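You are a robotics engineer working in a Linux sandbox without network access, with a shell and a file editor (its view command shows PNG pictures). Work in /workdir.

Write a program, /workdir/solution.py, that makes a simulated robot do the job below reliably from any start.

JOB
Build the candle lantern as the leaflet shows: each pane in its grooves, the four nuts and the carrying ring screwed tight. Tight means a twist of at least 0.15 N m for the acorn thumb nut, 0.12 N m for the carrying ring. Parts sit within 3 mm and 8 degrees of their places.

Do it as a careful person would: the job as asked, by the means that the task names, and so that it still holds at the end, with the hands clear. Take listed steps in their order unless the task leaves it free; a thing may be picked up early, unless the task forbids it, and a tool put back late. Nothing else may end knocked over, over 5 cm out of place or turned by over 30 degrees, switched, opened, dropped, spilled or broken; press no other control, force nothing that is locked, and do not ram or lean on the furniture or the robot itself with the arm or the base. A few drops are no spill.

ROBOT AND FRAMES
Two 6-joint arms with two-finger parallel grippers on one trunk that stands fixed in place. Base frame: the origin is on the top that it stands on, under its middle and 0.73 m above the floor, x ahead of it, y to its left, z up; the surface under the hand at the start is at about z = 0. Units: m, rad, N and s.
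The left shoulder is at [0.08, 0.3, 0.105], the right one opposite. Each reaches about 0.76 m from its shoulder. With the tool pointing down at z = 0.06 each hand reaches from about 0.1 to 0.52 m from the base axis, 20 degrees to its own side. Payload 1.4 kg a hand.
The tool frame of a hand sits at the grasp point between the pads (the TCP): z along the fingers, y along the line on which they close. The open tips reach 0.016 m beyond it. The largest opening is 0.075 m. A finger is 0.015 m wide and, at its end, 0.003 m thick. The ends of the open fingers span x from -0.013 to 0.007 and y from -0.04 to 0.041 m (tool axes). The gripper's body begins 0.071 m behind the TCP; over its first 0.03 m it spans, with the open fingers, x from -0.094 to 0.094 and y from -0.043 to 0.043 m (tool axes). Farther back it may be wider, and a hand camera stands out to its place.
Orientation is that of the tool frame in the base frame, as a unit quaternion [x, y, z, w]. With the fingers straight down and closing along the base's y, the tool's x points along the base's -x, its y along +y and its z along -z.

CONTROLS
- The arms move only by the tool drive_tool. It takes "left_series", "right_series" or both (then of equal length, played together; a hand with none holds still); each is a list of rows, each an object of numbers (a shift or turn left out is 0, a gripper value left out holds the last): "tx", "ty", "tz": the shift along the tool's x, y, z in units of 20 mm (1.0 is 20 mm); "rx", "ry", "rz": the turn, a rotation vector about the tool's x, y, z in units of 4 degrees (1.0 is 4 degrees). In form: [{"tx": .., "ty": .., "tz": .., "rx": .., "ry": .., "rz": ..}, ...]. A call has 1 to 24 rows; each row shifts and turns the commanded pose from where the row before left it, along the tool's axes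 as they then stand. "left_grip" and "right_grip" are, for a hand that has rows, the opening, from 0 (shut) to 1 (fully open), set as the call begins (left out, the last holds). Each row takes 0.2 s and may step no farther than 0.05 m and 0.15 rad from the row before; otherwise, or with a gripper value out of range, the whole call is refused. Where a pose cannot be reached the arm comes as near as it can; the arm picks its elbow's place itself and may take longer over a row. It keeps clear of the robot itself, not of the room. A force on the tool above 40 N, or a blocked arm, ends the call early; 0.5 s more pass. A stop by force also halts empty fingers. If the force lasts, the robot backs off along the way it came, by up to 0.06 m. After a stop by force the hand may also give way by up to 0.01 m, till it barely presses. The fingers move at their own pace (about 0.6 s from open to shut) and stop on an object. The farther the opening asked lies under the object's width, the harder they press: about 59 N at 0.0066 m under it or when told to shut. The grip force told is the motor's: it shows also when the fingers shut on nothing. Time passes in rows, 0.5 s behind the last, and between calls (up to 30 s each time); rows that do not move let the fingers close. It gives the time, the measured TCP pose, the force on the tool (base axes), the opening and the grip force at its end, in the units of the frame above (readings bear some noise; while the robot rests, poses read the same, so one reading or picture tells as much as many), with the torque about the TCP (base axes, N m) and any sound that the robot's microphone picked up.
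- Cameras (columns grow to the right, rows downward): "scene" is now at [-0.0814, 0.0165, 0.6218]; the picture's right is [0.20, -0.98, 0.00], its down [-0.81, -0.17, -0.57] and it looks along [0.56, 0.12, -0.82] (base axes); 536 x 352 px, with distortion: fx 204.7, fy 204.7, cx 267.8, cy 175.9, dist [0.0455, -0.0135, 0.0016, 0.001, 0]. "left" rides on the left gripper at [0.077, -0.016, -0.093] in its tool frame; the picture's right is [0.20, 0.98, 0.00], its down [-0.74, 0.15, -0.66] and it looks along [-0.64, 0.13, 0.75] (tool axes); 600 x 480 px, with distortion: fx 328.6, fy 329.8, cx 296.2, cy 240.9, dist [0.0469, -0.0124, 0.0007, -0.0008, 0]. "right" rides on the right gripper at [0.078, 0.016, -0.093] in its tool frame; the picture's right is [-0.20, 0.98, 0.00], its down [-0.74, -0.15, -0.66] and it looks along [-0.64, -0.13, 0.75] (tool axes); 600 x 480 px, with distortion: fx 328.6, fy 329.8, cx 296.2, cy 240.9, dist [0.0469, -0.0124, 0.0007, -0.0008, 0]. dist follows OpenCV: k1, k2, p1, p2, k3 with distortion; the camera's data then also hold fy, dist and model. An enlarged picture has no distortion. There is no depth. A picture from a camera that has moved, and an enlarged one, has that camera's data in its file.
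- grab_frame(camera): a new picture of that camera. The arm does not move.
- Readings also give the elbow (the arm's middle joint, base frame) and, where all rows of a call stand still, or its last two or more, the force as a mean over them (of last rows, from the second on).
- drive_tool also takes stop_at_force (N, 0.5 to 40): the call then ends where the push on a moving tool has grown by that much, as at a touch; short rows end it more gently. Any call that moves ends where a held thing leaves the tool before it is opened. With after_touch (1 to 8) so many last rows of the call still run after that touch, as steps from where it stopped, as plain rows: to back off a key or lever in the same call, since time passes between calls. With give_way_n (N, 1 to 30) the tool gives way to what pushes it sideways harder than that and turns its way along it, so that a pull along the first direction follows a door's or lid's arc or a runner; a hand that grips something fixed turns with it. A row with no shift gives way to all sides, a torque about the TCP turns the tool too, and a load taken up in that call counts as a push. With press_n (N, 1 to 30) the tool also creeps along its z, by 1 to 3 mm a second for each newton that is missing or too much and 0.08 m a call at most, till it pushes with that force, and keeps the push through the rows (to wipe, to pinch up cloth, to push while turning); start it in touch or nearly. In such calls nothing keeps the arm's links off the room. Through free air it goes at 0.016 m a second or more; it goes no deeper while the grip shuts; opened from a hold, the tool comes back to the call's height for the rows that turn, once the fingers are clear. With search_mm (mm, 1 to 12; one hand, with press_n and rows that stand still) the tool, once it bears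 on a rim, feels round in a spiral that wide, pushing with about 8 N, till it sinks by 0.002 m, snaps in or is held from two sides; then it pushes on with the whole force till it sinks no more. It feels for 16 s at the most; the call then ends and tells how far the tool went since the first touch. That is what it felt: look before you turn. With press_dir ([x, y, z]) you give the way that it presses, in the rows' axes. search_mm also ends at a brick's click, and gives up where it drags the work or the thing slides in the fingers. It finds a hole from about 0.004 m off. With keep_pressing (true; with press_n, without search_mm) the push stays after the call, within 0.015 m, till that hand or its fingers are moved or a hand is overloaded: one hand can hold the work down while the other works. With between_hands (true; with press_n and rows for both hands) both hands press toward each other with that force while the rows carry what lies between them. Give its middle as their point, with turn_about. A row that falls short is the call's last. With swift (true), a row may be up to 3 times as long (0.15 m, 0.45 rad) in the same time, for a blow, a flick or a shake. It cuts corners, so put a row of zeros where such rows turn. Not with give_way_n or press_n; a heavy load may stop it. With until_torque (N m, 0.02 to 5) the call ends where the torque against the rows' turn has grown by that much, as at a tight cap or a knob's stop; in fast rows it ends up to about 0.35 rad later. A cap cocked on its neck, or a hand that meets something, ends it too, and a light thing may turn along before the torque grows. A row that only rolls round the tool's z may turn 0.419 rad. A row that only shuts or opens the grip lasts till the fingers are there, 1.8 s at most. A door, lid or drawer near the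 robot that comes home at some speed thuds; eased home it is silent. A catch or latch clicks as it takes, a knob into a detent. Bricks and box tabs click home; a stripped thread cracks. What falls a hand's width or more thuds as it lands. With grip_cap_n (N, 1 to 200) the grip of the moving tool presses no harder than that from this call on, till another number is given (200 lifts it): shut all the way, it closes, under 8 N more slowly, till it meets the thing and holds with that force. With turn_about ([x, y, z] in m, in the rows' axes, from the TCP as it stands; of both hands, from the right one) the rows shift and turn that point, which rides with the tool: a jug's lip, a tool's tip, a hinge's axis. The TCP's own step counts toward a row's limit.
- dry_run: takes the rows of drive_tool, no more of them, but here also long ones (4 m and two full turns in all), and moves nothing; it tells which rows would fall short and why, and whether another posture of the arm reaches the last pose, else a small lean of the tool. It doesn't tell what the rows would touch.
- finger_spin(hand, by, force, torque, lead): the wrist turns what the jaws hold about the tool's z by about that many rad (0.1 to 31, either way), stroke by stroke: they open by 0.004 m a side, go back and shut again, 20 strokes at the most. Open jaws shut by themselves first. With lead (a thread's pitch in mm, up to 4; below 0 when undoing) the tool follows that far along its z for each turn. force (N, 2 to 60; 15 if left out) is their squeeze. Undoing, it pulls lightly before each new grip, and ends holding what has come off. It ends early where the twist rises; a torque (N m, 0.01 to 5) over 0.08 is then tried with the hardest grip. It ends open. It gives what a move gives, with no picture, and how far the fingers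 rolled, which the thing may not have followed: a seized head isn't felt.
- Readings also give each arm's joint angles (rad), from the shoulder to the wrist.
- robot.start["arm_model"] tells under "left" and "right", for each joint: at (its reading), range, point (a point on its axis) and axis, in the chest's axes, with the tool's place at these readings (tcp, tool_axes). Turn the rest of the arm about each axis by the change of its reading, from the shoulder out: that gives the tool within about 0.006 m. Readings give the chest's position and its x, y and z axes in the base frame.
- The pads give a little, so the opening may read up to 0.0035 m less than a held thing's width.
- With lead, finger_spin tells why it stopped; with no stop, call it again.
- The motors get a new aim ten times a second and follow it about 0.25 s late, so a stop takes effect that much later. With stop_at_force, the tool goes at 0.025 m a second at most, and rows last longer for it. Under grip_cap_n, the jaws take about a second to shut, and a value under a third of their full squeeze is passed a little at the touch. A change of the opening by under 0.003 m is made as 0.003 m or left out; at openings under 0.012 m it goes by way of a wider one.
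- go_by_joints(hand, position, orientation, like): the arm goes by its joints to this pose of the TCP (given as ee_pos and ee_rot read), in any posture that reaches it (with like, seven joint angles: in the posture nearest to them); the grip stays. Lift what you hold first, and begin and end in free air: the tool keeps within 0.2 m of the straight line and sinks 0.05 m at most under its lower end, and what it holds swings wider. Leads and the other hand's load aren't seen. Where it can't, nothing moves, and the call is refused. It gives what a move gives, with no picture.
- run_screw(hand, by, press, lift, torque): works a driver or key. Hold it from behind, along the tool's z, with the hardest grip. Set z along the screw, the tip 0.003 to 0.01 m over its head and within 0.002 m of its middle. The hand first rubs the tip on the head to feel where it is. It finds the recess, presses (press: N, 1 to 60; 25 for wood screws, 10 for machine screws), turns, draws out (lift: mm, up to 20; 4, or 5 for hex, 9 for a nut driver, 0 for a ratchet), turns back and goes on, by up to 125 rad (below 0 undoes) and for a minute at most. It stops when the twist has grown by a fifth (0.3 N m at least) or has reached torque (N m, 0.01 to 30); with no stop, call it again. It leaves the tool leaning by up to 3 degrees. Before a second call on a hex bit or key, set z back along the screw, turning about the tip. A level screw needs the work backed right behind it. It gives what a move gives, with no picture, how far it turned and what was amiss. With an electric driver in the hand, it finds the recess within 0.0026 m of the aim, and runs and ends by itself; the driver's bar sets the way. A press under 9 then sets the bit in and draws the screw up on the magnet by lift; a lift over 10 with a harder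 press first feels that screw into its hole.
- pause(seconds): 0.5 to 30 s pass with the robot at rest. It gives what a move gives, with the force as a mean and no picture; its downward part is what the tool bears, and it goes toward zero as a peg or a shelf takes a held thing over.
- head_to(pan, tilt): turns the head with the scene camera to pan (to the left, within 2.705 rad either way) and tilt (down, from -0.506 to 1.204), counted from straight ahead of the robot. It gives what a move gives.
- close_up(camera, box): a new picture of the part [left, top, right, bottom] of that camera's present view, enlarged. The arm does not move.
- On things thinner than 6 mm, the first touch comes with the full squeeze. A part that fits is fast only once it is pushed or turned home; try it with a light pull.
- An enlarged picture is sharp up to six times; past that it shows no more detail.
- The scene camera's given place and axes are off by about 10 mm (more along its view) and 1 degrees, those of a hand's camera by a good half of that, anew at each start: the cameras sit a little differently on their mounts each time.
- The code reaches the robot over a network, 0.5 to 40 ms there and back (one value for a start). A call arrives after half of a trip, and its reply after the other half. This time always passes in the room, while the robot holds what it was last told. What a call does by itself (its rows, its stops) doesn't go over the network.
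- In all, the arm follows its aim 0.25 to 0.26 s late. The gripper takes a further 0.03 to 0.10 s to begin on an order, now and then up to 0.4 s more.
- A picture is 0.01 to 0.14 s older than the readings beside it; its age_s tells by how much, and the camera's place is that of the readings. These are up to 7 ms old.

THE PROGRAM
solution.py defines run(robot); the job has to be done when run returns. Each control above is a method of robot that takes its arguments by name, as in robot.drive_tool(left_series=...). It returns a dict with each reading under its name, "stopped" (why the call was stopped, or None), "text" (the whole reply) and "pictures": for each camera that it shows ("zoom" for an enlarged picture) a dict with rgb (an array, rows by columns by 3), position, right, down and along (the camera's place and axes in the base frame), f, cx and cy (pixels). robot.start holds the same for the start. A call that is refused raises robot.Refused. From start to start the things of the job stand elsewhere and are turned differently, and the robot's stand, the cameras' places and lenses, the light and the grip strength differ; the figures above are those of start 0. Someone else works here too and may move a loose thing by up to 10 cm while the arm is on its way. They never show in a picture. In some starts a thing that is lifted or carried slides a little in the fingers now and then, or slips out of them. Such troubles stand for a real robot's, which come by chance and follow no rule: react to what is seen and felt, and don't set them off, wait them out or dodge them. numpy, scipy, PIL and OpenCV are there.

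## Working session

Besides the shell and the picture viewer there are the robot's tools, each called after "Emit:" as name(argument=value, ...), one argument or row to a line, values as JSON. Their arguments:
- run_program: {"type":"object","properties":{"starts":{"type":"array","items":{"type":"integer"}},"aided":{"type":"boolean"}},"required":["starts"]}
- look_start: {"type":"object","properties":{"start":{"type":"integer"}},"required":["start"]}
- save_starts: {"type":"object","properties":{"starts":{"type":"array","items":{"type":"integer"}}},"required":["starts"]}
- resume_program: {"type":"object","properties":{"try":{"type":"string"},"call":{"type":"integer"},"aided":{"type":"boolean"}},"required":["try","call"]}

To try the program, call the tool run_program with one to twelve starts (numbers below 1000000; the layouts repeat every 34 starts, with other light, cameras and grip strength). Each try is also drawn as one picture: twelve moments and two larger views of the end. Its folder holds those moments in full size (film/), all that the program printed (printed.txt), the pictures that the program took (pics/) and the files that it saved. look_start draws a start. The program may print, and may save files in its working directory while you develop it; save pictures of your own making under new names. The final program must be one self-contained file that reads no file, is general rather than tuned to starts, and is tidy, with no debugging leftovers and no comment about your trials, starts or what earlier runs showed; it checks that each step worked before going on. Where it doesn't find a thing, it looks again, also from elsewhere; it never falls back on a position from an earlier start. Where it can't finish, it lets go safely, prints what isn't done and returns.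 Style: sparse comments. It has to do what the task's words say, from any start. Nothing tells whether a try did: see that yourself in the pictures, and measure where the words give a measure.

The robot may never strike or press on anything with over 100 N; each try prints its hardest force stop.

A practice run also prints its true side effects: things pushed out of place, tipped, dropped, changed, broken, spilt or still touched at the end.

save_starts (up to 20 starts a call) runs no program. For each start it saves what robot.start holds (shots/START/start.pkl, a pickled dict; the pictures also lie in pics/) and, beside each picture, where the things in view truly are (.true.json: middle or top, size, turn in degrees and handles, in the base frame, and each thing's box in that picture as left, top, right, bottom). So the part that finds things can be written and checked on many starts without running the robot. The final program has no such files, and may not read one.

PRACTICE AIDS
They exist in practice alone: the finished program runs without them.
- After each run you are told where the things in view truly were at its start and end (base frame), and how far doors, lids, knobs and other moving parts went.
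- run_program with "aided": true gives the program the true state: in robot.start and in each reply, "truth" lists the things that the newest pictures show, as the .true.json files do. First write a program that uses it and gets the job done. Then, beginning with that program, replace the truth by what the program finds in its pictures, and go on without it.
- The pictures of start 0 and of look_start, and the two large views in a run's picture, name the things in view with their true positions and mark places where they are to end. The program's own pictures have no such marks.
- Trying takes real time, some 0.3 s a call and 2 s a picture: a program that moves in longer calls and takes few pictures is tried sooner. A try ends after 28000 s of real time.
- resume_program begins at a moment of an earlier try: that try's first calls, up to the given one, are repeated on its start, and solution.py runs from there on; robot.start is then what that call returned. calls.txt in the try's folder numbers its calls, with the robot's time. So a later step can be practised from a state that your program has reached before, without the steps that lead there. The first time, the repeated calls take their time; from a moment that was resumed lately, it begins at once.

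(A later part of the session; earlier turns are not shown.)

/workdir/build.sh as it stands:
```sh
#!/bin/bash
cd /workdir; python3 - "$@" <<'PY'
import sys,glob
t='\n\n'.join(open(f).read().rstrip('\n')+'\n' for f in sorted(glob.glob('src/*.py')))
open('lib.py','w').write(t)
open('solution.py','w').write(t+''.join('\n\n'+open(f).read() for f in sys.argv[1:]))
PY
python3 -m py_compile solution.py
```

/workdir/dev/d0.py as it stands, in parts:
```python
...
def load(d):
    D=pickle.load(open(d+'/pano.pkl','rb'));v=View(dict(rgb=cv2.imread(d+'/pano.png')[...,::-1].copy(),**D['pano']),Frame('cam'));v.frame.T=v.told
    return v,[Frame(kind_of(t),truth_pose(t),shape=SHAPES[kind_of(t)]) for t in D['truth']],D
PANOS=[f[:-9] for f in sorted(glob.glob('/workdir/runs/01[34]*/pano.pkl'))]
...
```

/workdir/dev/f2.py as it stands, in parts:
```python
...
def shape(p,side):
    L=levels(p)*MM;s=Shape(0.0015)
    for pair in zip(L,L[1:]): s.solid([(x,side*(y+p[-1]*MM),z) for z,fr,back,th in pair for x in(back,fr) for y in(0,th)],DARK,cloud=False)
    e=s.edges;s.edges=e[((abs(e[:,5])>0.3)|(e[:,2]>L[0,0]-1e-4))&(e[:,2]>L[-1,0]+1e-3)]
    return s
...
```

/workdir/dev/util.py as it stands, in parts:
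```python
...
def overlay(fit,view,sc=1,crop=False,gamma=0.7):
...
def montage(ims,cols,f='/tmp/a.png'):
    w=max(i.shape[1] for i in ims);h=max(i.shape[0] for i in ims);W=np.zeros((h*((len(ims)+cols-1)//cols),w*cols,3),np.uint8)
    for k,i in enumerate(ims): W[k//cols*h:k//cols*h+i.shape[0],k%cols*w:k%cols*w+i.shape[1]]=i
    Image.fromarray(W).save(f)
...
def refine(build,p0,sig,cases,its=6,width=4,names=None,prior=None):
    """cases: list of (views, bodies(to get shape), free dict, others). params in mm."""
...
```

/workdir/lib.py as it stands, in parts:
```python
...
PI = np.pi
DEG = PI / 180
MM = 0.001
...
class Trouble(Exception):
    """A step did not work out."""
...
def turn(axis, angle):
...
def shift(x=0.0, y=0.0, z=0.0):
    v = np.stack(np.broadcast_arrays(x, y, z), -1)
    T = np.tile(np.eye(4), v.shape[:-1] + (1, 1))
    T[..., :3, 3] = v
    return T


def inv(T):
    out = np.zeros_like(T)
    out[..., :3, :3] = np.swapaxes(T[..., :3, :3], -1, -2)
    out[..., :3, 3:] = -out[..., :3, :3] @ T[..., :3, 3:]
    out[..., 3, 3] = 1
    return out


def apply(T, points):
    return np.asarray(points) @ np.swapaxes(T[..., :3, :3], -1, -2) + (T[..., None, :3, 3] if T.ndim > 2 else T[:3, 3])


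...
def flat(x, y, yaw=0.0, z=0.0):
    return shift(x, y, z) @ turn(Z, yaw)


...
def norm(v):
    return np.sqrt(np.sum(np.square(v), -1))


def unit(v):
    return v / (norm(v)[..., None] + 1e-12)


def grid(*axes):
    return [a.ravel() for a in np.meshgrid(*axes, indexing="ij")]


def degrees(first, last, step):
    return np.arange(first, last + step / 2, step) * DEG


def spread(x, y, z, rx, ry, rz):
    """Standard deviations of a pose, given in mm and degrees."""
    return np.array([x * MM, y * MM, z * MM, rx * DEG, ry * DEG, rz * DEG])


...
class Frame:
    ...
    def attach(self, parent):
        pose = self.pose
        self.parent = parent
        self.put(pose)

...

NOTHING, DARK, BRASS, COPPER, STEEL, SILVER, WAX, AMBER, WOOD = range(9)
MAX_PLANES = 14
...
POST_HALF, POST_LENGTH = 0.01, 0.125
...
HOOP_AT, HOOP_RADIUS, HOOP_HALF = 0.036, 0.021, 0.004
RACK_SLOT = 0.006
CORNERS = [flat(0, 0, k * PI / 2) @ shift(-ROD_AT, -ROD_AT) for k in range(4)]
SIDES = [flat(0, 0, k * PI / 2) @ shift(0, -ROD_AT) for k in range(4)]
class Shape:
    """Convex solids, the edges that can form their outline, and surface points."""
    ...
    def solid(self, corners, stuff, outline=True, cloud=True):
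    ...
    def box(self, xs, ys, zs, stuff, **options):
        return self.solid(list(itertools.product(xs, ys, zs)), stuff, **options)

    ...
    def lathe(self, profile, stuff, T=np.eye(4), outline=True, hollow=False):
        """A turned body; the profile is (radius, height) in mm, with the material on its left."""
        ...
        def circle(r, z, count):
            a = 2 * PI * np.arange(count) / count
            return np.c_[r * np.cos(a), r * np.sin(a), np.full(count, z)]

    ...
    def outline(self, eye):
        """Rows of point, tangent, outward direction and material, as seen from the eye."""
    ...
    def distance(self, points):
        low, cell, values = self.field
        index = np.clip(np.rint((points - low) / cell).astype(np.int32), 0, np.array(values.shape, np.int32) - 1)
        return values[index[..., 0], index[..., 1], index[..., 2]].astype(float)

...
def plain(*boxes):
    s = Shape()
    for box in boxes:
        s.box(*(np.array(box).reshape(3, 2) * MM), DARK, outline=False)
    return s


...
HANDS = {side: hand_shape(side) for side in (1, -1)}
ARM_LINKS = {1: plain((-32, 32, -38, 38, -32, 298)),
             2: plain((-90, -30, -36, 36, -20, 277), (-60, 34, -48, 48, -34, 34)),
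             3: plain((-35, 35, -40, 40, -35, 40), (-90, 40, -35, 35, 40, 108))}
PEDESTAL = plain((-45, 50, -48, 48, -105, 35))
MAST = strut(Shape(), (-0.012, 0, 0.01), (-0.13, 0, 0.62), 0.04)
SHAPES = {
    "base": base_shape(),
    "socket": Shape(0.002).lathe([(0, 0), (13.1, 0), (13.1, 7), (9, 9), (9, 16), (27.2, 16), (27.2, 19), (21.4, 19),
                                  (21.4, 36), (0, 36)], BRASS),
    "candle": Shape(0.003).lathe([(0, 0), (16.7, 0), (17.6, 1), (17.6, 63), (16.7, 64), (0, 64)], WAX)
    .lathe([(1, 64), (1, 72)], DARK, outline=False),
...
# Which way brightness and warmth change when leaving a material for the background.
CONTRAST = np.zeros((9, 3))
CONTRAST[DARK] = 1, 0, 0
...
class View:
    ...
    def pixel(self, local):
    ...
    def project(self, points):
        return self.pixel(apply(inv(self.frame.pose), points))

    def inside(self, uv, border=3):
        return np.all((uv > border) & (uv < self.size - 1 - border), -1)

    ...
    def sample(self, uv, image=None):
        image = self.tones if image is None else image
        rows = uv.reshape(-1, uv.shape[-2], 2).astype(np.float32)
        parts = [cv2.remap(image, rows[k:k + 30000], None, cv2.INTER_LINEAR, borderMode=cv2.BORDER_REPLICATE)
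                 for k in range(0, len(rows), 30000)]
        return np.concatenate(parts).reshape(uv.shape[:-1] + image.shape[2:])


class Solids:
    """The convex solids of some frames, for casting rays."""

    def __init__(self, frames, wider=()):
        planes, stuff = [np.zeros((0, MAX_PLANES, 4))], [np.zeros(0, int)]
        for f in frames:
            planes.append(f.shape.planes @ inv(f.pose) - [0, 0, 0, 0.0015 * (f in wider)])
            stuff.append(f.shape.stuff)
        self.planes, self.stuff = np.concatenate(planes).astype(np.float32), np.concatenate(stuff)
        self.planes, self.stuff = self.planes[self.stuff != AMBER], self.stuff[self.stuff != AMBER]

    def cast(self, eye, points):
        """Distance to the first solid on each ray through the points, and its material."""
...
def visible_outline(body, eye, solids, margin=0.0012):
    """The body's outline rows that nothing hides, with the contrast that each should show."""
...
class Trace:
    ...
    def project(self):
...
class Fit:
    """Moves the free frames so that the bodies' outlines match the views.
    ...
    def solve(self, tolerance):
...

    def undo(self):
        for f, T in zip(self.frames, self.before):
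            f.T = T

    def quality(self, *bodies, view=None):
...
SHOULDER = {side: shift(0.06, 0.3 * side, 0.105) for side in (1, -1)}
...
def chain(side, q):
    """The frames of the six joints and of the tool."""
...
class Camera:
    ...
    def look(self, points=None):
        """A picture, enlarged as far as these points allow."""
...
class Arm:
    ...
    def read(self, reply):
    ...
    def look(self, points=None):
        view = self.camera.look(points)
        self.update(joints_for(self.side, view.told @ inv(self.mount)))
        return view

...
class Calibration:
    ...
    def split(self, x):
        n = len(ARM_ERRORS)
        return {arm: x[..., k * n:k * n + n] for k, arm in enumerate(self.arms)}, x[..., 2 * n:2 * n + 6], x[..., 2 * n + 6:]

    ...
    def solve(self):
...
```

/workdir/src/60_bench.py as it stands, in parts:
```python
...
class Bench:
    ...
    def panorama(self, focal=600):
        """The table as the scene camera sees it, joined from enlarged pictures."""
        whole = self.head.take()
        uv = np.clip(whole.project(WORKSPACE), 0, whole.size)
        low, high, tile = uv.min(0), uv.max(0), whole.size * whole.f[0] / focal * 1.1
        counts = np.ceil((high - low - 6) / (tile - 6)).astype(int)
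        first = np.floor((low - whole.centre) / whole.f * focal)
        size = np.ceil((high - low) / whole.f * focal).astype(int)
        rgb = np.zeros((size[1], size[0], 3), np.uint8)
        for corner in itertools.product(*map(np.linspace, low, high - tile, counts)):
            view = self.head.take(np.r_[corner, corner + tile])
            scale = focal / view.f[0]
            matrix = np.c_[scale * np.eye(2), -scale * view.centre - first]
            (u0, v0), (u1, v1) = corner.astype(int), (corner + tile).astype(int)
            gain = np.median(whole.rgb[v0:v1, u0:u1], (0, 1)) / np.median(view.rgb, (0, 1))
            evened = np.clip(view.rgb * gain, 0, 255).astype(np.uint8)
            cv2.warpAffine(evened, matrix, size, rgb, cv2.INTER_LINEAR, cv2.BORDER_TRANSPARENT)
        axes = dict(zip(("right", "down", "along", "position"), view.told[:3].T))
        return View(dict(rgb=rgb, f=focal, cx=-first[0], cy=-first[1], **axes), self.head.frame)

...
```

```bash
cd /workdir && python3 - <<'EOF'
s=open('src/20_shapes.py').read()
s=s.replace("WAX, AMBER, WOOD = range(9)","WAX, AMBER, WOOD, PAPER = range(10)")
s=s.replace("RACK_SLOT = 0.006\n","SLOTS = [shift(0, y, 0.006) for y in (-0.063, -0.021, 0.021, 0.063)]\n")
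s=s.replace("PEDESTAL = plain((-45, 50, -48, 48, -105, 35))","PEDESTAL = plain((-45, 50, -48, 48, -105, 35), (-38, 38, -112, 112, -105, -100))")
open('src/20_shapes.py','w').write(s)
s=open('src/30_vision.py').read()
s=s.replace("CONTRAST = np.zeros((9, 3))","CONTRAST = np.zeros((10, 3))")
s=s.replace("def __init__(self, frames, wider=()):","def __init__(self, frames, wider=(), clear=AMBER):")
s=s.replace("self.planes[self.stuff != AMBER], self.stuff[self.stuff != AMBER]","self.planes[self.stuff != clear], self.stuff[self.stuff != clear]")
s=s.replace('''    def undo(self):
        for f, T in zip(self.frames, self.before):
            f.T = T
''','''    def undo(self, *frames):
        for f, T in zip(self.frames, self.before):
            if f in frames or not frames:
                f.T = T
''')
open('src/30_vision.py','w').write(s)
EOF
cat > src/50_detect.py <<'EOF'
# ----------------------------------------------------------- finding things

# Log brightness, red over green and green over blue of the materials, relative to the table.
COLOURS = {NOTHING: (0, 0, 0), WOOD: (-0.35, 0.02, 0.03), DARK: (-0.9, -0.06, -0.22), BRASS: (-0.25, 0.1, 0.42),
           COPPER: (-0.55, 0.42, 0.2), AMBER: (-0.5, 0.27, 0.43), WAX: (0.38, -0.08, 0), PAPER: (0.42, -0.12, -0.22)}
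COLOUR_SPREAD = np.array([0.16, 0.06, 0.1], np.float32)
WORKSPACE = np.array(list(itertools.product((-0.1, 0.66), (-0.66, 0.66), (0, 0.1))))
LYING = turn(Y, PI / 2)
# How each part can stand on the table, and the turns that change its look.
RESTS = {"base": (np.eye(4), degrees(0, 85, 5)), "roof": (np.eye(4), degrees(0, 85, 5)),
         "post": (shift(-POST_LENGTH / 2, 0, POST_HALF) @ LYING, degrees(-90, 85, 5)),
         "socket": (np.eye(4), [0]), "candle": (np.eye(4), [0]), "nut": (np.eye(4), [0]),
         "ring": (np.eye(4), degrees(0, 165, 15)), "rack": (np.eye(4), degrees(0, 355, 5)),
         "pane": (np.eye(4), degrees(0, 175, 5))}


def table_grid(step):
    return np.column_stack(grid(*(np.arange(WORKSPACE[0, k], WORKSPACE[-1, k], step) for k in (X, Y)), [0.0]))


def freedom(part, mm, deg):
    """Standard deviations of the pose of a part that rests on the table."""
    up = abs(part.pose[2, :3]) > 0.7
    sigma = np.r_[np.where(up, 0.1, mm) * MM, np.where(up, deg, 0.1) * DEG]
    if part.name == "pane":
        sigma[3] = 2.5 * DEG
    return sigma


class Finder:
    """Looks for parts in one view by their colour and outline."""

    def __init__(self, view, known):
        self.view, self.known = view, list(known)
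        self.eye = view.frame.pose[:3, 3]
        logs = np.log(cv2.GaussianBlur(view.rgb.astype(np.float32), (0, 0), 0.8) + 10)
        floor = self.in_sight(table_grid(0.01))
        if len(floor) < 20:
            raise Trouble("the table is out of sight")
        r, g, b = np.moveaxis(logs - np.median(view.sample(view.project(floor)[None], logs)[0], 0), 2, 0)
        colours = np.dstack([(r + g + b) / 3, r - g, g - b])
        likely = {stuff: (1 + np.sum(np.square((colours - np.float32(colour)) / COLOUR_SPREAD), 2) / 4) ** -4
                  for stuff, colour in COLOURS.items()}
        total = sum(likely.values())
        self.maps = {stuff: value / total for stuff, value in likely.items()}

    def in_sight(self, points, image=None):
        local = apply(inv(self.view.frame.pose), points)
        uv = self.view.pixel(local)
        keep = (local[:, 2] > 0.04) & self.view.inside(uv)
        if image is not None:
            keep[keep] = image[tuple(np.rint(uv[keep]).astype(int).T[::-1])] > 0.35
        points, solids = points[keep], Solids(self.known, self.known)
        first = [solids.cast(self.eye, part)[0] for part in np.array_split(points, len(points) // 1500 + 1)]
        return points[np.concatenate(first) > norm(points - self.eye)]

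    def guesses(self, shape, rests, count):
        """The poses at which the picture best shows the shape's material inside its outline and none outside."""
        stuff, anchor = shape.stuff[0], shape.hulls[0].mean(0)
        image, size = self.maps[stuff], norm(np.ptp(shape.corners, axis=0))
        step = np.clip(size / 40, 0.0015, 0.004)
        seeds = self.in_sight(table_grid(step) + [0, 0, apply(rests[0], anchor)[2]], image)
        cells = np.unique(np.floor(seeds / 0.06), axis=0, return_inverse=True)[1].ravel()
        found = []
        for cell in np.unique(cells):
            points = seeds[cells == cell]
            if len(points) < 6:
                continue
            middle, uv = points.mean(0), np.rint(self.view.project(points)).astype(np.int32)
            for rest in rests:
                body = Frame("guess", shift(*middle - apply(rest, anchor)) @ rest, shape=shape)
                bands = self.bands(body, max(step, 0.0018)) - self.view.project(middle)
                index = np.clip(uv[:, None, None] + np.rint(bands).astype(np.int32), 0, self.view.size - 1)
                score = image[index[..., 1], index[..., 0]].mean(2) @ [1, -1]
                found.append((score.max(), shift(*points[score.argmax()] - middle) @ body.T))
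        best = []
        for score, T in sorted(found, key=lambda item: -item[0]):
            if score > 0.3 and len(best) < count and all(norm(apply(T, anchor) - apply(B, anchor)) > 0.018 for _, B in best):
                best.append((score, T))
        return best

    def bands(self, body, width):
        rows = visible_outline(body, self.eye, Solids([body], clear=None))[0]
        rows = rows[rows[:, 9] == body.shape.stuff[0]]
        rows = rows[np.linspace(0, len(rows) - 1, 50).astype(int)]
        points, R = apply(body.T, rows[:, :3]), body.T[:3, :3]
        across = unit(np.cross(rows[:, 3:6] @ R.T, points - self.eye))
        across *= width * np.sign(np.sum(across * (rows[:, 6:9] @ R.T), 1))[:, None]
        return self.view.project(np.array([points - across, points + across]))

    def confirm(self, parts, free):
        fit = Fit([self.view], [parts], free, self.known)
        return fit.quality(*parts)

    def find(self, name, count):
        """Up to count parts of this kind, besides the known things."""
        rest, yaws = RESTS[name]
        parts = []
        for score, T in self.guesses(SHAPES[name], turn(Z, yaws) @ rest, count + 3):
            part = Frame(name, T, shape=SHAPES[name])
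            quality = self.confirm([part], {part: freedom(part, 3, 4)})
            log("guess", name, score, quality, part.T[:2, 3])
            inner = apply(part.T, part.shape.hulls[0].mean(0))
            taken = any(f.shape.distance(apply(inv(f.pose), inner)) < 0.003 for f in self.known)
            if len(parts) < count and quality > 0.45 and score + quality > 1.1 and not taken:
                parts.append(part)
                self.known.append(part)
        return parts

    def find_rack(self, slots):
        """The rack, by the panes that stand in these slots, and those panes."""
        loaded = Shape()
        for T in slots:
            loaded.solid(apply(T, SHAPES["pane"].corners), AMBER, cloud=False)
        loaded.solid(SHAPES["rack"].corners, WOOD, False, False)
        for score, T in self.guesses(loaded, turn(Z, RESTS["rack"][1]), 3):
            rack = Frame("rack", T, shape=SHAPES["rack"])
            panes = [Frame("pane", slot, rack, SHAPES["pane"]) for slot in slots]
            free = {rack: freedom(rack, 4, 3), **{pane: spread(0.7, 0.4, 0.1, 2.5, 0.2, 0.3) for pane in panes}}
            quality = self.confirm([rack] + panes, free)
            log("guess", "rack", score, quality, rack.T[:2, 3])
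            if quality > 0.45:
                self.known += [rack] + panes
                return [rack] + panes
        return []

    def find_leaflet(self):
        """A wall that rises from the near edge of the big white sheet."""
        white = cv2.morphologyEx(np.uint8(self.maps[PAPER] + self.maps[WAX] > 0.5), cv2.MORPH_CLOSE, np.ones((7, 7)))
        points = table_grid(0.004)
        points = self.in_sight(points[points[:, 0] > 0.4], cv2.morphologyEx(white, cv2.MORPH_OPEN, np.ones((9, 9))))
        edge = np.array([points[points[:, 1] == y][0] for y in np.unique(points[:, 1])])
        if len(edge) < 25:
            return []
        a, b = edge[:-20], edge[20:]
        normals = unit(np.cross(b - a, [0, 0, 1]))
        on_line = abs(np.einsum("kij,kj->ki", edge - a[:, None], normals)) < 0.005
        k = on_line.sum(1).argmax()
        ends = edge[on_line[k]][[0, -1]]
        half = norm(ends[1] - ends[0]) / 2 + 0.015
        corners = [(x + 0.15 * z, y, z) for x in (0, 0.1) for y in (-half, half) for z in (0, 0.3)]
        pose = flat(*ends.mean(0)[:2], np.arctan2(normals[k, 1], normals[k, 0]))
        self.known.append(Frame("leaflet", pose, shape=Shape().solid(corners, PAPER, outline=False)))
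        return self.known[-1:]
EOF
sed -i '/^WORKSPACE = /d' src/60_bench.py
./build.sh; cat > dev/d1.py <<'EOF'
from d0 import *
import lib,time,sys
LOG=[]
lib.log=lambda *a,**k:LOG.append(a)
class R: pass
ims=[]
for d in PANOS:
    if len(sys.argv)>1 and d.split('start')[-1] not in sys.argv[1:]: continue
    v,th,D=load(d);t0=time.process_time();LOG.clear()
    known=[Frame('mast',shape=MAST)]
    for sg,q in zip((1,-1),D['q']):
        fr=chain(sg,q);known+=[Frame('ped',SHOULDER[sg],shape=PEDESTAL),Frame('hand',fr[-1],shape=HANDS[sg])]+[Frame('l',fr[k],shape=s) for k,s in ARM_LINKS.items()]
    F=Finder(v,known);got=F.find('base',1)+F.find('roof',1)+F.find_rack(SLOTS)
    for n,c in(('post',4),('socket',1),('candle',1),('ring',1),('nut',4)):got+=F.find(n,c)
    got+=F.find_leaflet()
    miss=[t.name for t in th if not any(g.name==t.name and norm(apply(g.pose,g.shape.corners.mean(0))-apply(t.pose,t.shape.corners.mean(0)))<.035 for g in got)]
    print(d[-7:],len(got),'missing',miss,'%.1fs'%(time.process_time()-t0),' '.join(f'{a[1][:2]}{a[2]*100:.0f}/{a[3]*100:.0f}' for a in LOG))
    im=v.rgb.copy()
    for g in got:
        for p in v.project(apply(g.pose,g.shape.outline(apply(inv(g.pose),F.eye))[:,:3] if g.name!='leaflet' else g.shape.cloud[g.shape.cloud[:,2]<.001])):cv2.circle(im,tuple(p.round().astype(int)),1,(0,255,0),-1)
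    ims.append(cv2.resize(im[:520,100:-100],None,fx=.5,fy=.5,interpolation=cv2.INTER_AREA))
montage(ims,3)
EOF
cd dev && python3 d1.py
```

```text
start11 16 missing ['nut', 'nut', 'nut'] 8.3s ba97/83 ba37/9 ba36/5 ro96/72 ro32/35 ra41/40 ra32/77 po99/96 po99/96 po99/95 po99/96 po69/30 po66/15 po66/6 so84/93 ca37/91 ri72/96 ri32/36 ri31/43 ri31/37 nu65/94
start14 17 missing ['socket', 'candle'] 8.4s ba74/81 ba39/7 ba38/10 ba32/10 ro88/94 ro42/20 ro37/22 ro37/16 ra53/72 po95/88 po83/92 po83/89 po72/93 po66/0 po64/2 po58/53 so35/65 ca42/52 ri74/95 ri32/27 ri32/34 ri31/34 nu74/96 nu71/96 nu69/96 nu65/96 nu30/44
_start3 17 missing ['candle', 'nut'] 8.9s ba84/70 ba34/4 ba32/10 ba32/27 ro69/49 ro36/16 ro30/16 ra57/54 po87/85 po85/85 po82/84 po77/84 po60/4 po58/12 po58/58 so86/66 ca34/42 ri53/96 ri34/36 ri30/37 nu76/91 nu65/95 nu36/96
_start5 19 missing [] 9.5s ba76/62 ba34/4 ba33/12 ba32/21 ro77/59 ro34/14 ro30/2 ra59/61 po84/85 po81/84 po78/87 po78/79 po65/15 po57/10 po56/5 so68/59 ca44/72 ri53/93 ri33/32 ri33/32 ri33/35 nu77/96 nu55/94 nu34/93 nu31/95
_start0 17 missing ['socket', 'candle'] 9.7s ba91/86 ba53/6 ba36/35 ba32/11 ro67/92 ro39/7 ra84/65 po99/94 po97/92 po89/95 po85/87 po68/0 po68/25 po60/0 ca32/63 ri67/97 ri34/39 ri32/36 ri31/40 nu82/96 nu79/92 nu71/94 nu69/95
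start10 17 missing ['candle', 'nut'] 8.0s ba91/68 ba54/24 ba34/17 ba31/14 ro96/88 ro42/33 ro39/29 ro30/30 ra81/64 po94/85 po87/92 po86/85 po84/85 po64/3 po62/18 po58/17 so89/65 ca35/46 ri87/96 ri35/35 ri33/38 ri32/27 nu76/95 nu71/95 nu58/93
start13 17 missing ['candle', 'nut'] 8.6s ba80/79 ba43/6 ro85/50 ra73/64 po98/96 po89/93 po89/89 po89/93 po63/10 po61/42 po60/7 so96/92 ca49/56 ri75/67 ri33/29 ri31/34 nu77/92 nu64/94 nu40/96
start16 18 missing ['candle'] 8.5s ba81/79 ba38/8 ba35/27 ba34/10 ro98/49 ro43/43 ro34/29 ro31/17 ra82/68 po99/91 po99/95 po97/91 po82/93 po60/52 po49/29 po46/4 so72/89 ca41/59 ri84/94 ri35/26 ri33/31 ri32/25 nu83/96 nu80/82 nu79/96 nu74/96
start17 17 missing ['candle', 'nut'] 8.2s ba84/85 ba40/5 ba38/20 ro97/79 ro37/8 ro31/26 ra82/59 po94/96 po88/96 po86/85 po84/96 po55/54 po54/61 po48/28 so95/78 ca33/45 ri77/96 ri33/32 ri32/31 ri31/35 nu56/92 nu38/91 nu34/94
start18 18 missing ['candle'] 7.7s ba66/85 ba40/10 ba37/17 ba35/14 ro84/81 ro39/23 ro32/9 ra74/71 po97/96 po96/96 po88/96 po88/96 po54/0 po50/5 po50/34 so96/79 ri57/96 ri32/31 ri30/34 nu87/93 nu82/96 nu78/95 nu63/96
_start2 13 missing ['socket', 'pane', 'pane', 'pane', 'pane'] 9.4s ba79/88 ba38/10 ba35/14 ba34/11 ro62/85 ra63/40 ra62/40 ra34/20 po98/91 po97/85 po90/85 po86/95 po62/7 po61/3 po59/0 ca44/79 ri81/95 ri33/29 ri31/34 ri31/31 nu89/96 nu88/96 nu82/96 nu73/96
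_start4 18 missing ['candle'] 8.5s ba85/81 ba43/26 ba38/9 ba33/15 ro87/70 ro36/25 ro36/25 ra70/72 po99/96 po98/93 po96/92 po92/93 po73/8 po59/16 po55/5 so97/79 ca45/55 ri67/92 ri36/26 ri34/38 ri31/34 nu78/96 nu73/95 nu71/89 nu34/94
_start7 18 missing ['nut'] 8.9s ba79/66 ba49/6 ba37/10 ba35/9 ro91/48 ro43/46 ro37/25 ro31/48 ra68/64 po99/87 po99/87 po95/88 po90/92 po65/7 po62/2 po56/13 so90/95 ca51/83 ri77/97 ri35/33 ri33/36 ri32/40 nu83/96 nu61/90 nu48/93 nu32/41
_start9 17 missing ['candle', 'nut'] 10.3s ba81/82 ba55/10 ro93/84 ro36/49 ra53/63 po98/95 po91/96 po91/96 po90/95 po71/19 po67/9 po65/53 so94/67 ca34/53 ri68/94 ri36/33 ri32/11 ri32/34 nu74/95 nu66/96 nu54/91 nu32/37
```

```bash
cd /workdir/dev && cat > d2.py <<'EOF'
from d0 import *
import lib,sys
ims=[];C={NOTHING:(128,128,128),WOOD:(90,70,50),DARK:(0,0,0),BRASS:(255,255,0),COPPER:(255,0,0),AMBER:(255,128,0),WAX:(0,255,255),PAPER:(255,255,255)}
for d in PANOS:
    if d.split('start')[-1] not in sys.argv[1:]: continue
    v,th,D=load(d);F=Finder(v,[])
    m=sum(F.maps[k][...,None]*np.float32(c) for k,c in C.items()).astype(np.uint8)
    w=v.size[0]//2
    ims+=[v.rgb[40:450,w-330:w+480],m[40:450,w-330:w+480]]
montage(ims,2)
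EOF
python3 d2.py 11 14 2
```

```text
(no output)
```

View /tmp/a.png

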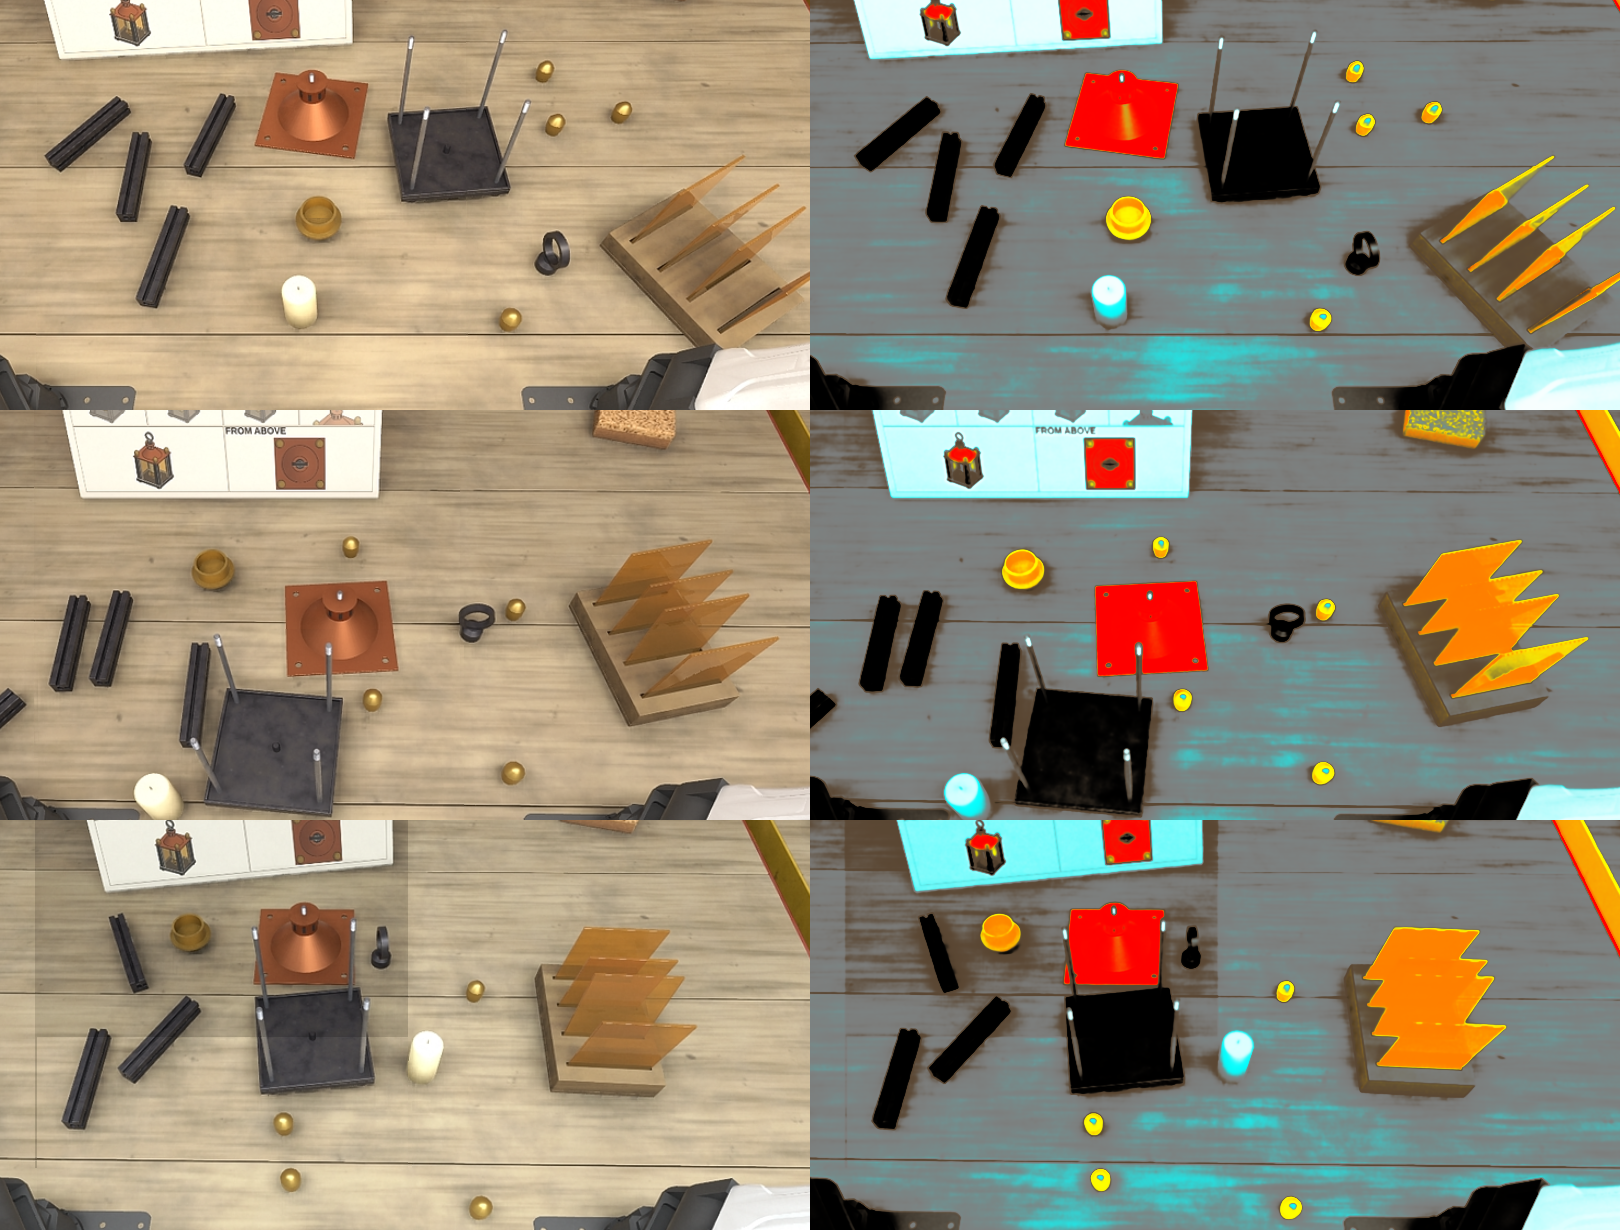

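```bash
cd /workdir && python3 - <<'EOF'
s=open('src/50_detect.py').read()
a=s.index("# Log brightness");b=s.index("WORKSPACE =")
s=s[:a]+s[b:]
a=s.index("        r, g, b = np.moveaxis(logs");b=s.index("    def in_sight")
s=s[:a]+'''        uv = view.project(floor)
        seen, terms = view.sample(uv[None], logs)[0], quadratic(*(uv / view.size - 0.5).T)
        off = seen - np.median(seen, 0)
        for tolerance in (0.2, 0.12, 0.1):
            weighted = terms.T / (1 + np.sum(off ** 2, 1) / tolerance ** 2) ** 2
            surface = np.linalg.solve(weighted @ terms + np.diag([0, 1, 1, 3, 3, 3]), weighted @ seen)
            off = seen - terms @ surface
        table = quadratic(*np.meshgrid(*[np.linspace(-0.5, 0.5, 40)] * 2)) @ surface
        r, g, b = np.moveaxis(logs - cv2.resize(table.astype(np.float32), view.size), 2, 0)
        light, red, yellow = (r + g + b) / 3, r - g, g - b
        self.maps = {DARK: ramp(-light, 0.3, 0.6) * ramp(-yellow, 0, 0.14),
                     COPPER: ramp(red, 0.12, 0.26) * ramp(red - yellow, -0.08, 0.04),
                     BRASS: ramp(yellow, 0.08, 0.24) * ramp(yellow - red, -0.05, 0.07),
                     WAX: ramp(light, 0.08, 0.26) * ramp(-red, -0.02, 0.03)}
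        self.maps[AMBER] = self.maps[BRASS]

'''+s[b:]
s=s.replace('''def freedom(''','''def quadratic(u, v):
    return np.stack([1 + 0 * u, u, v, u * u, u * v, v * v], -1)


def ramp(value, low, high):
    return np.clip((value - low) / (high - low), 0, 1)


def freedom(''')
s=s.replace("Solids(self.known, self.known)","Solids(self.known, self.known, None)")
s=s.replace("apply(rests[0], anchor)[2]], image)","apply(rests[0], anchor)[2]], cv2.blur(image, (5, 5)))")
s=s.replace("self.maps[PAPER] + self.maps[WAX] > 0.5","self.maps[WAX] > 0.5")
s=s.replace('''        fit = Fit([self.view], [parts], free, self.known)
''','''        fit = Fit([self.view], [parts], {**free, self.view.frame: spread(0.5, 0.5, 3, 0.5, 0.5, 0.5)}, self.known)
        fit.undo(self.view.frame)
''') if 0 else s
open('src/50_detect.py','w').write(s)
s=open('src/60_bench.py').read()
s=s.replace("cv2.warpAffine(evened, matrix, size, rgb, cv2.INTER_LINEAR, cv2.BORDER_TRANSPARENT)",
"""covered = cv2.warpAffine(np.full(evened.shape[:2], 255, np.uint8), matrix, size) == 255
            rgb[covered] = cv2.warpAffine(evened, matrix, size)[covered]""")
open('src/60_bench.py','w').write(s)
s=open('dev/d1.py').read()
s=s.replace("t0=time.process_time()","Fit([v],[[t for t in th if t.name in('base','post','roof','socket','candle')]],{v.frame:spread(6,6,12,.8,.8,.8)}) if CAL else 0;t0=time.process_time()").replace("ims=[]","ims=[];CAL=int(os.environ.get('CAL',1))")
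open('dev/d1.py','w').write(s)
EOF
./build.sh; cd dev;  python3 d1.py
```

```text
start11 14 missing ['pane', 'pane', 'pane', 'pane'] 10.3s ba96/90 ba40/5 ba37/9 ba36/25 ro94/93 ra56/42 ra53/41 ra52/39 po92/96 po83/95 po83/95 po81/96 po58/50 po56/8 po51/46 so98/74 ca62/60 ca44/31 ca38/36 ca38/38 ri45/96 ri37/37 ri36/37 ri35/33 nu100/93 nu100/93 nu99/94 nu98/95 nu55/53 nu47/37
start14 19 missing [] 8.2s ba90/92 ba40/9 ba38/9 ba34/9 ro96/94 ro38/24 ro38/14 ro36/54 ra72/88 po77/95 po73/94 po70/94 po69/95 po62/0 po48/14 po45/18 so98/69 ca61/52 ca47/40 ca44/35 ca37/38 ri65/95 nu100/96 nu99/95 nu99/95 nu98/96
_start3 18 missing ['candle'] 9.8s ba92/90 ba39/12 ba36/19 ba31/11 ro84/93 ro31/12 ra86/71 po86/95 po80/96 po72/95 po67/96 po62/32 po52/37 po50/17 so98/68 ca50/55 ca44/39 ca37/30 ri43/97 ri35/34 ri33/32 ri33/38 nu99/96 nu97/95 nu97/96 nu95/94
_start5 19 missing [] 10.0s ba84/92 ba35/7 ba33/6 ba33/2 ro97/91 ro39/18 ro35/23 ra76/65 po85/95 po84/96 po66/96 po62/56 po61/95 po52/54 po48/20 so99/70 ca69/57 ca43/39 ca42/30 ca41/37 ri48/94 ri33/34 ri31/31 ri31/38 nu100/95 nu98/94 nu98/92 nu92/96
_start0 18 missing ['candle'] 10.1s ba93/91 ba49/3 ba32/10 ro95/93 ro41/8 ro34/30 ra89/75 po85/96 po81/96 po78/96 po77/87 po68/31 po62/20 po60/12 so99/72 so31/22 ca44/37 ca43/59 ca36/24 ri49/97 ri40/41 ri35/35 ri32/36 nu99/96 nu97/94 nu96/91 nu96/93 nu52/39 nu30/27
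start10 19 missing [] 9.5s ba89/92 ba40/23 ba31/20 ro98/95 ro48/11 ro38/48 ro36/11 ra92/63 po88/96 po81/96 po80/95 po70/95 po56/50 po56/37 po51/3 so100/74 ca49/50 ca45/41 ca42/87 ca42/40 ri55/96 ri34/34 ri33/27 ri32/34 nu98/95 nu98/95 nu95/94 nu95/93
start13 19 missing [] 8.5s ba93/87 ba38/7 ro89/89 ra83/65 po85/95 po80/95 po79/95 po76/95 po69/0 po60/0 po58/41 so99/84 ca58/54 ca42/37 ca39/28 ca36/27 ri50/89 ri30/32 nu99/95 nu99/96 nu99/95 nu92/95
start16 18 missing ['candle'] 9.6s ba81/90 ba45/4 ba33/9 ro100/94 ro44/59 ro41/25 ro36/13 ra82/73 po93/96 po89/92 po89/95 po79/95 po66/22 po59/51 po51/32 so98/92 ca50/55 ca45/42 ca36/31 ca35/27 ri50/95 ri36/31 ri34/30 ri33/33 nu100/91 nu99/73 nu97/96 nu93/96 nu32/23
start17 17 missing ['candle', 'nut'] 9.0s ba90/91 ba39/18 ba38/18 ba36/8 ro92/91 ro39/7 ro33/24 ro32/22 ra84/62 po86/85 po83/96 po76/96 po69/38 po67/95 po59/49 po56/7 so98/71 ca40/37 ca38/51 ca35/24 ca34/23 ri52/96 ri37/33 ri36/31 ri32/28 nu98/93 nu96/95 nu95/93
start18 18 missing ['candle'] 10.1s ba80/92 ba36/6 ba33/17 ba32/11 ro85/93 ro32/13 ra86/67 po76/96 po73/96 po71/96 po66/95 po60/55 po60/14 po54/20 so99/76 ca43/38 ca40/37 ca33/24 ca32/45 ri44/96 ri36/30 ri34/31 ri32/36 nu99/94 nu99/96 nu98/96 nu96/93 nu31/23
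_start2 19 missing [] 9.9s ba79/85 ba36/18 ba31/11 ro64/90 ro34/11 ra77/37 ra72/77 po89/96 po84/95 po81/96 po75/96 po58/10 po54/31 po52/19 so97/67 ca58/54 ca44/38 ca38/27 ca33/24 ri51/95 ri39/41 ri37/41 ri34/39 nu100/96 nu100/96 nu99/95 nu94/96
_start4 19 missing [] 9.9s ba88/85 ba33/20 ro96/93 ro35/7 ro34/21 ra81/76 po87/95 po81/96 po80/96 po67/21 po66/19 po64/96 po63/17 so97/74 ca56/77 ca43/38 ca42/35 ca39/30 ri41/91 ri38/31 ri33/33 ri32/32 nu100/95 nu99/96 nu99/91 nu98/94
_start7 18 missing ['candle'] 7.9s ba72/88 ba44/6 ba34/7 ro87/90 ro42/14 ro32/13 ra83/62 po94/96 po91/95 po78/96 po77/95 po60/15 po54/34 po51/11 so91/79 ca53/48 ca43/26 ca43/38 ca34/31 ri59/97 nu100/96 nu100/94 nu98/94 nu98/92
_start9 18 missing ['candle'] 9.5s ba73/88 ba46/11 ba31/9 ro91/92 ro40/32 ro31/34 ro30/28 ra79/73 po88/95 po84/95 po77/96 po76/95 po61/29 po61/0 po55/34 so99/75 ca41/38 ca41/49 ca40/39 ca39/25 ri39/92 ri34/32 ri31/41 ri31/43 nu100/96 nu98/90 nu98/93 nu96/94
```

```bash
cd /workdir/dev && cat > d2.py <<'EOF'
from d0 import *
import lib,sys
lib.log=lambda *a,**k:0
ims=[]
for d in PANOS:
    if d.split('start')[-1] not in sys.argv[1:]: continue
    v,th,D=load(d);Fit([v],[[t for t in th if t.name in('base','post','roof')]],{v.frame:spread(6,6,12,.8,.8,.8)});F=Finder(v,[])
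    for n,k in(('candle',WAX),('socket',BRASS),('ring',DARK)):
        t=[t for t in th if t.name==n] or F.find(n,1)
        t=t[0];f=Fit([v],[[t]],{t:freedom(t,2,3)});u=v.project(apply(t.pose,t.shape.corners.mean(0))).astype(int)
        c=lambda im,s:im[(u[1]-38)*s:(u[1]+38)*s,(u[0]-38)*s:(u[0]+38)*s]
        ims+=[c(overlay(f,v,4,gamma=1),4),cv2.resize(c(np.uint8(F.maps[k]*255),1),None,fx=4,fy=4)[...,None].repeat(3,2)]
montage(ims,6)
EOF
python3 d2.py 9 18 3
```

```text
(no output)
```

View /tmp/a.png

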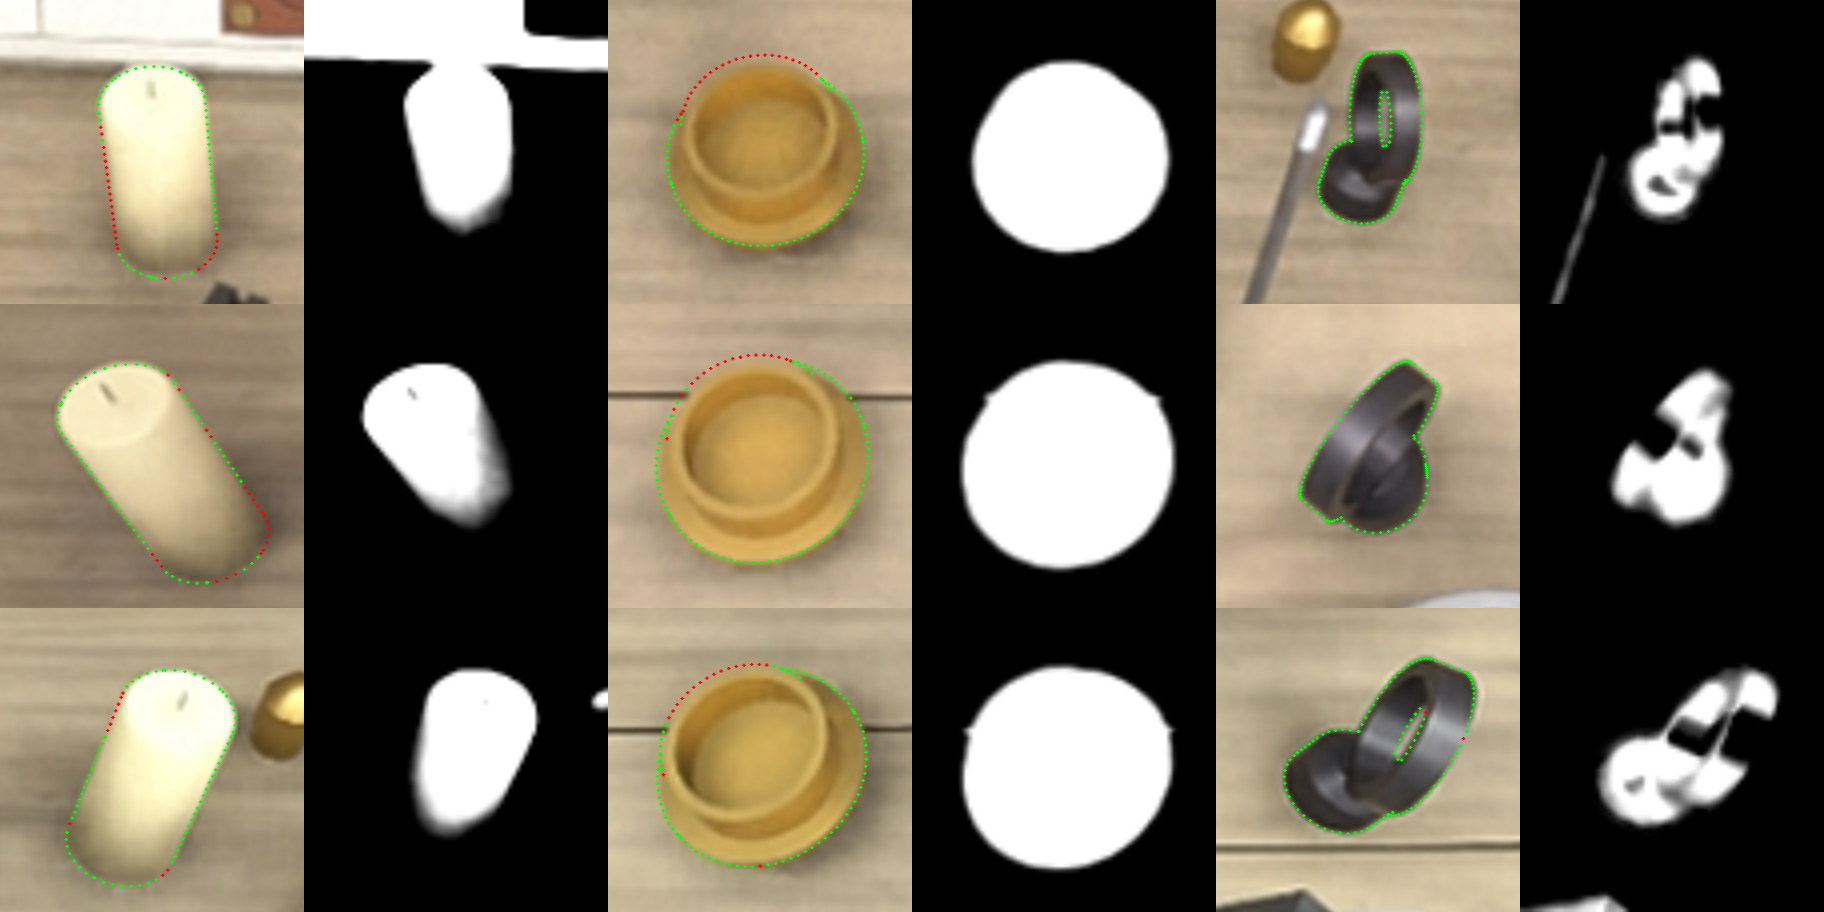

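```bash
cd /workdir/dev && cat > e1.py <<'EOF'
from d0 import *
import lib,sys
lib.log=lambda *a,**k:0
def sock(p):
    rc,rf,z0,z1,rb=p
    return Shape(0.002).lathe([(0,0),(rb,0),(rb,7),(9,9),(9,z0),(rf,z0),(rf,z1),(rc,z1),(rc,36),(0,36)],BRASS)
def cand(p):
    r,h=p
    return Shape(0.003).lathe([(0,0),(r-.9,0),(r,1),(r,h-1),(r-.9,h),(0,h)],WAX)
def ring(p):
    rb,hb,zc,R,r,w=p
    s = Shape(0.002).lathe([(0, 0), (rb, 0), (rb, hb), (7, 18), (0, 18)], DARK)
    hoop = shift(z=zc*MM) @ turn(X, PI / 2)
    s.lathe([(18, -w), (R, -w), (R, w), (r, w), (r, -w), (18, -w)], DARK, hoop, hollow=True)
    for k in range(8):
        s.solid(apply(hoop, [(q*MM*np.cos(a), q*MM*np.sin(a), z) for q in (r+.5,R) for a in (k*PI/4,(k+1)*PI/4) for z in (-w*MM,w*MM)]), DARK, False, False)
    return s
def roof(p):
    h,t,rc,zc=p
    s = Shape().box((-h*MM,h*MM),(-h*MM,h*MM), (0, t*MM), COPPER)
    return s.lathe([(49, t), (17.2, 36), (17.2, zc-3), (rc, zc-3), (rc, zc), (0, zc)], COPPER)
def post(p):
    h,L=p*MM;return Shape(0.003).box((-h,h),(-h,h),(0,L),DARK)
def rack(p):
    a,b,h=p*MM;return Shape(0.004).box((-a,a),(-b,b),(0,h),WOOD)
def pane(p):
    a,h=p*MM;return Shape(0.004).box((-a,a),(-.0015,.0015),(0,h),AMBER)
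M=dict(socket=(sock,[21.4,27.2,16,19,13.1],[2,1,3,3,1]),candle=(cand,[17.6,64],[1,1]),ring=(ring,[13,12,36,21,15.5,4],[1,3,2,1,1,1]),roof=(roof,[66,2.5,20,60.5],[1,1,1,2]),post=(post,[10,125],[1,1]),rack=(rack,[60,85,30],[3,3,3]),pane=(pane,[46.5,123],[1,1]))
C={k:[] for k in M}
for d in PANOS:
    v,th,D=load(d);Fit([v],[[t for t in th if t.name in('base','post','roof')]],{v.frame:spread(6,6,12,.8,.8,.8)})
    th=[t for t in th if t.name not in('ring','pane')];F=Finder(v,th);th+=F.find('ring',1)+F.find_rack(SLOTS)
    for t in th:
        if t.name in M:t.attach(None);C[t.name].append(([v],[t],{t:freedom(t,2,3)},th))
for k in sys.argv[1:]:
    print(k);p,f=refine(*M[k],C[k],its=4,width=6)
EOF
python3 e1.py socket candle ring roof post rack pane 2>&1 | grep -v '^[012] '; python3 - <<'EOF'
import pickle
L=pickle.load(open('/workdir/runs/007_start6/log.pkl','rb'))
print(type(L),len(L)); 
for i,e in enumerate(L[:60]): 
    if isinstance(e,dict): print(i,{k:(v if isinstance(v,(str,int,float)) else type(v).__name__) for k,v in e.items()}) if i<2 else 0
    else: print(i,[x if isinstance(x,str) else type(x).__name__ for x in e]) if i<2 else 0
EOF
ls /workdir/runs/007_start6 /workdir/runs/007_start6/pics | head -60 | tr '\n' ' '
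```

```text
socket
3 0.94 0.88 [21.35 26.91 19.99 21.09  9.73]
sd [0.14 0.06 0.34 0.43 0.48]
candle
3 0.85 0.77 [16.91 64.58]
sd [0.03 0.2 ]
ring
3 0.95 0.9 [12.87 11.94 36.   20.8  15.59  4.46]
sd [0.06 0.35 0.19 0.07 0.2  0.06]
roof
3 0.97 0.95 [66.09  2.9  20.12 60.93]
sd [0.06 0.21 0.37 0.48]
post
3 0.96 0.79 [  9.87 124.37]
sd [0.01 0.08]
rack
3 0.69 0.39 [59.85 84.88 29.96]
sd [0.07 0.09 0.19]
pane
3 0.77 0.49 [ 46.24 123.56]
sd [0.04 0.26]
<class 'tuple'> 2
0 ['dict', 'dict', 'dict', 'dict', 'dict', 'dict', 'dict', 'dict', 'dict', 'dict', 'dict', 'dict', 'dict', 'dict', 'dict', 'dict', 'dict', 'dict', 'dict', 'dict']
1 {'stopped': 'NoneType', 'text': 'clock: 0.0\nleft_ee_pos: [0.397, 0.2979, 0.1322]\nleft_ee_rot: [-0.002, 1.0, -0.002, -0.002]\nleft_ft_force: [0.0, -0.4, -0.7]\nleft_ft_torque: [0.01, 0.0, 0.0]\nleft_finger_gap: 0.0749\nleft_finger_force: 0.0\nleft_joint angles: [0.003, 0.436, 0.0, 1.264, 1.447, 1.567, 0.007]\nleft_elbow: [0.1911, 0.2989, 0.3439]\nright_ee_pos: [0.3986, -0.2981, 0.1309]\nright_ee_rot: [0.001, 1.0, 0.002, 0.002]\nright_ft_force: [-0.3, 0.8, 0.4]\nright_ft_torque: [0.0, -0.03, 0.01]\nright_finger_gap: 0.0749\nright_finger_force: 0.1\nright_joint angles: [0.003, 0.435, 0.0, 1.271, 1.435, 1.567, 0.005]\nright_elbow: [0.1911, -0.2989, 0.344]\nchest position: [0.0, -0.0, 0.105]\nchest axes: [[1.0, 0.0, 0.0], [0.0, 1.0, 0.0], [0.0, 0.0, 1.0]]\nhead pan, tilt: [-0.171, 0.953]', 'clock': 0.0, 'left_ee_pos': 'list', 'left_ee_rot': 'list', 'left_ft_force': 'list', 'left_ft_torque': 'list', 'left_finger_gap': 0.0749, 'left_finger_force': 0.0, 'left_joint angles': 'list', 'left_elbow': 'list', 'right_ee_pos': 'list', 'right_ee_rot': 'list', 'right_ft_force': 'list', 'right_ft_torque': 'list', 'right_finger_gap': 0.0749, 'right_finger_force': 0.1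, 'right_joint angles': 'list', 'right_elbow': 'list', 'chest position': 'list', 'chest axes': 'list', 'head pan, tilt': 'list', 'truth': 'list', 'pictures': 'dict', 'arm_model': 'dict'}
/workdir/runs/007_start6: calls.txt film film.png log.pkl pics printed.txt solution.py  /workdir/runs/007_start6/pics: 000_left.json 000_left.png 000_right.json 000_right.png 000_scene.json 000_scene.png 007_left.json 007_left.png 008_zoom.json 008_zoom.png 014_left.json 014_left.png 015_zoom.json 015_zoom.png 021_left.json 021_left.png 022_zoom.json 022_zoom.png 028_left.json 028_left.png 029_zoom.json 029_zoom.png 035_left.json 035_left.png 036_zoom.json 036_zoom.png 042_left.json 042_left.png 043_zoom.json 043_zoom.png 048_scene.json 048_scene.png 049_zoom.json 049_zoom.png 051_scene.json 051_scene.png 052_zoom.json 052_zoom.png 053_scene.json 053_scene.png 054_zoom.json 054_zoom.png 060_right.json 060_right.png 061_zoom.json 061_zoom.png 
```

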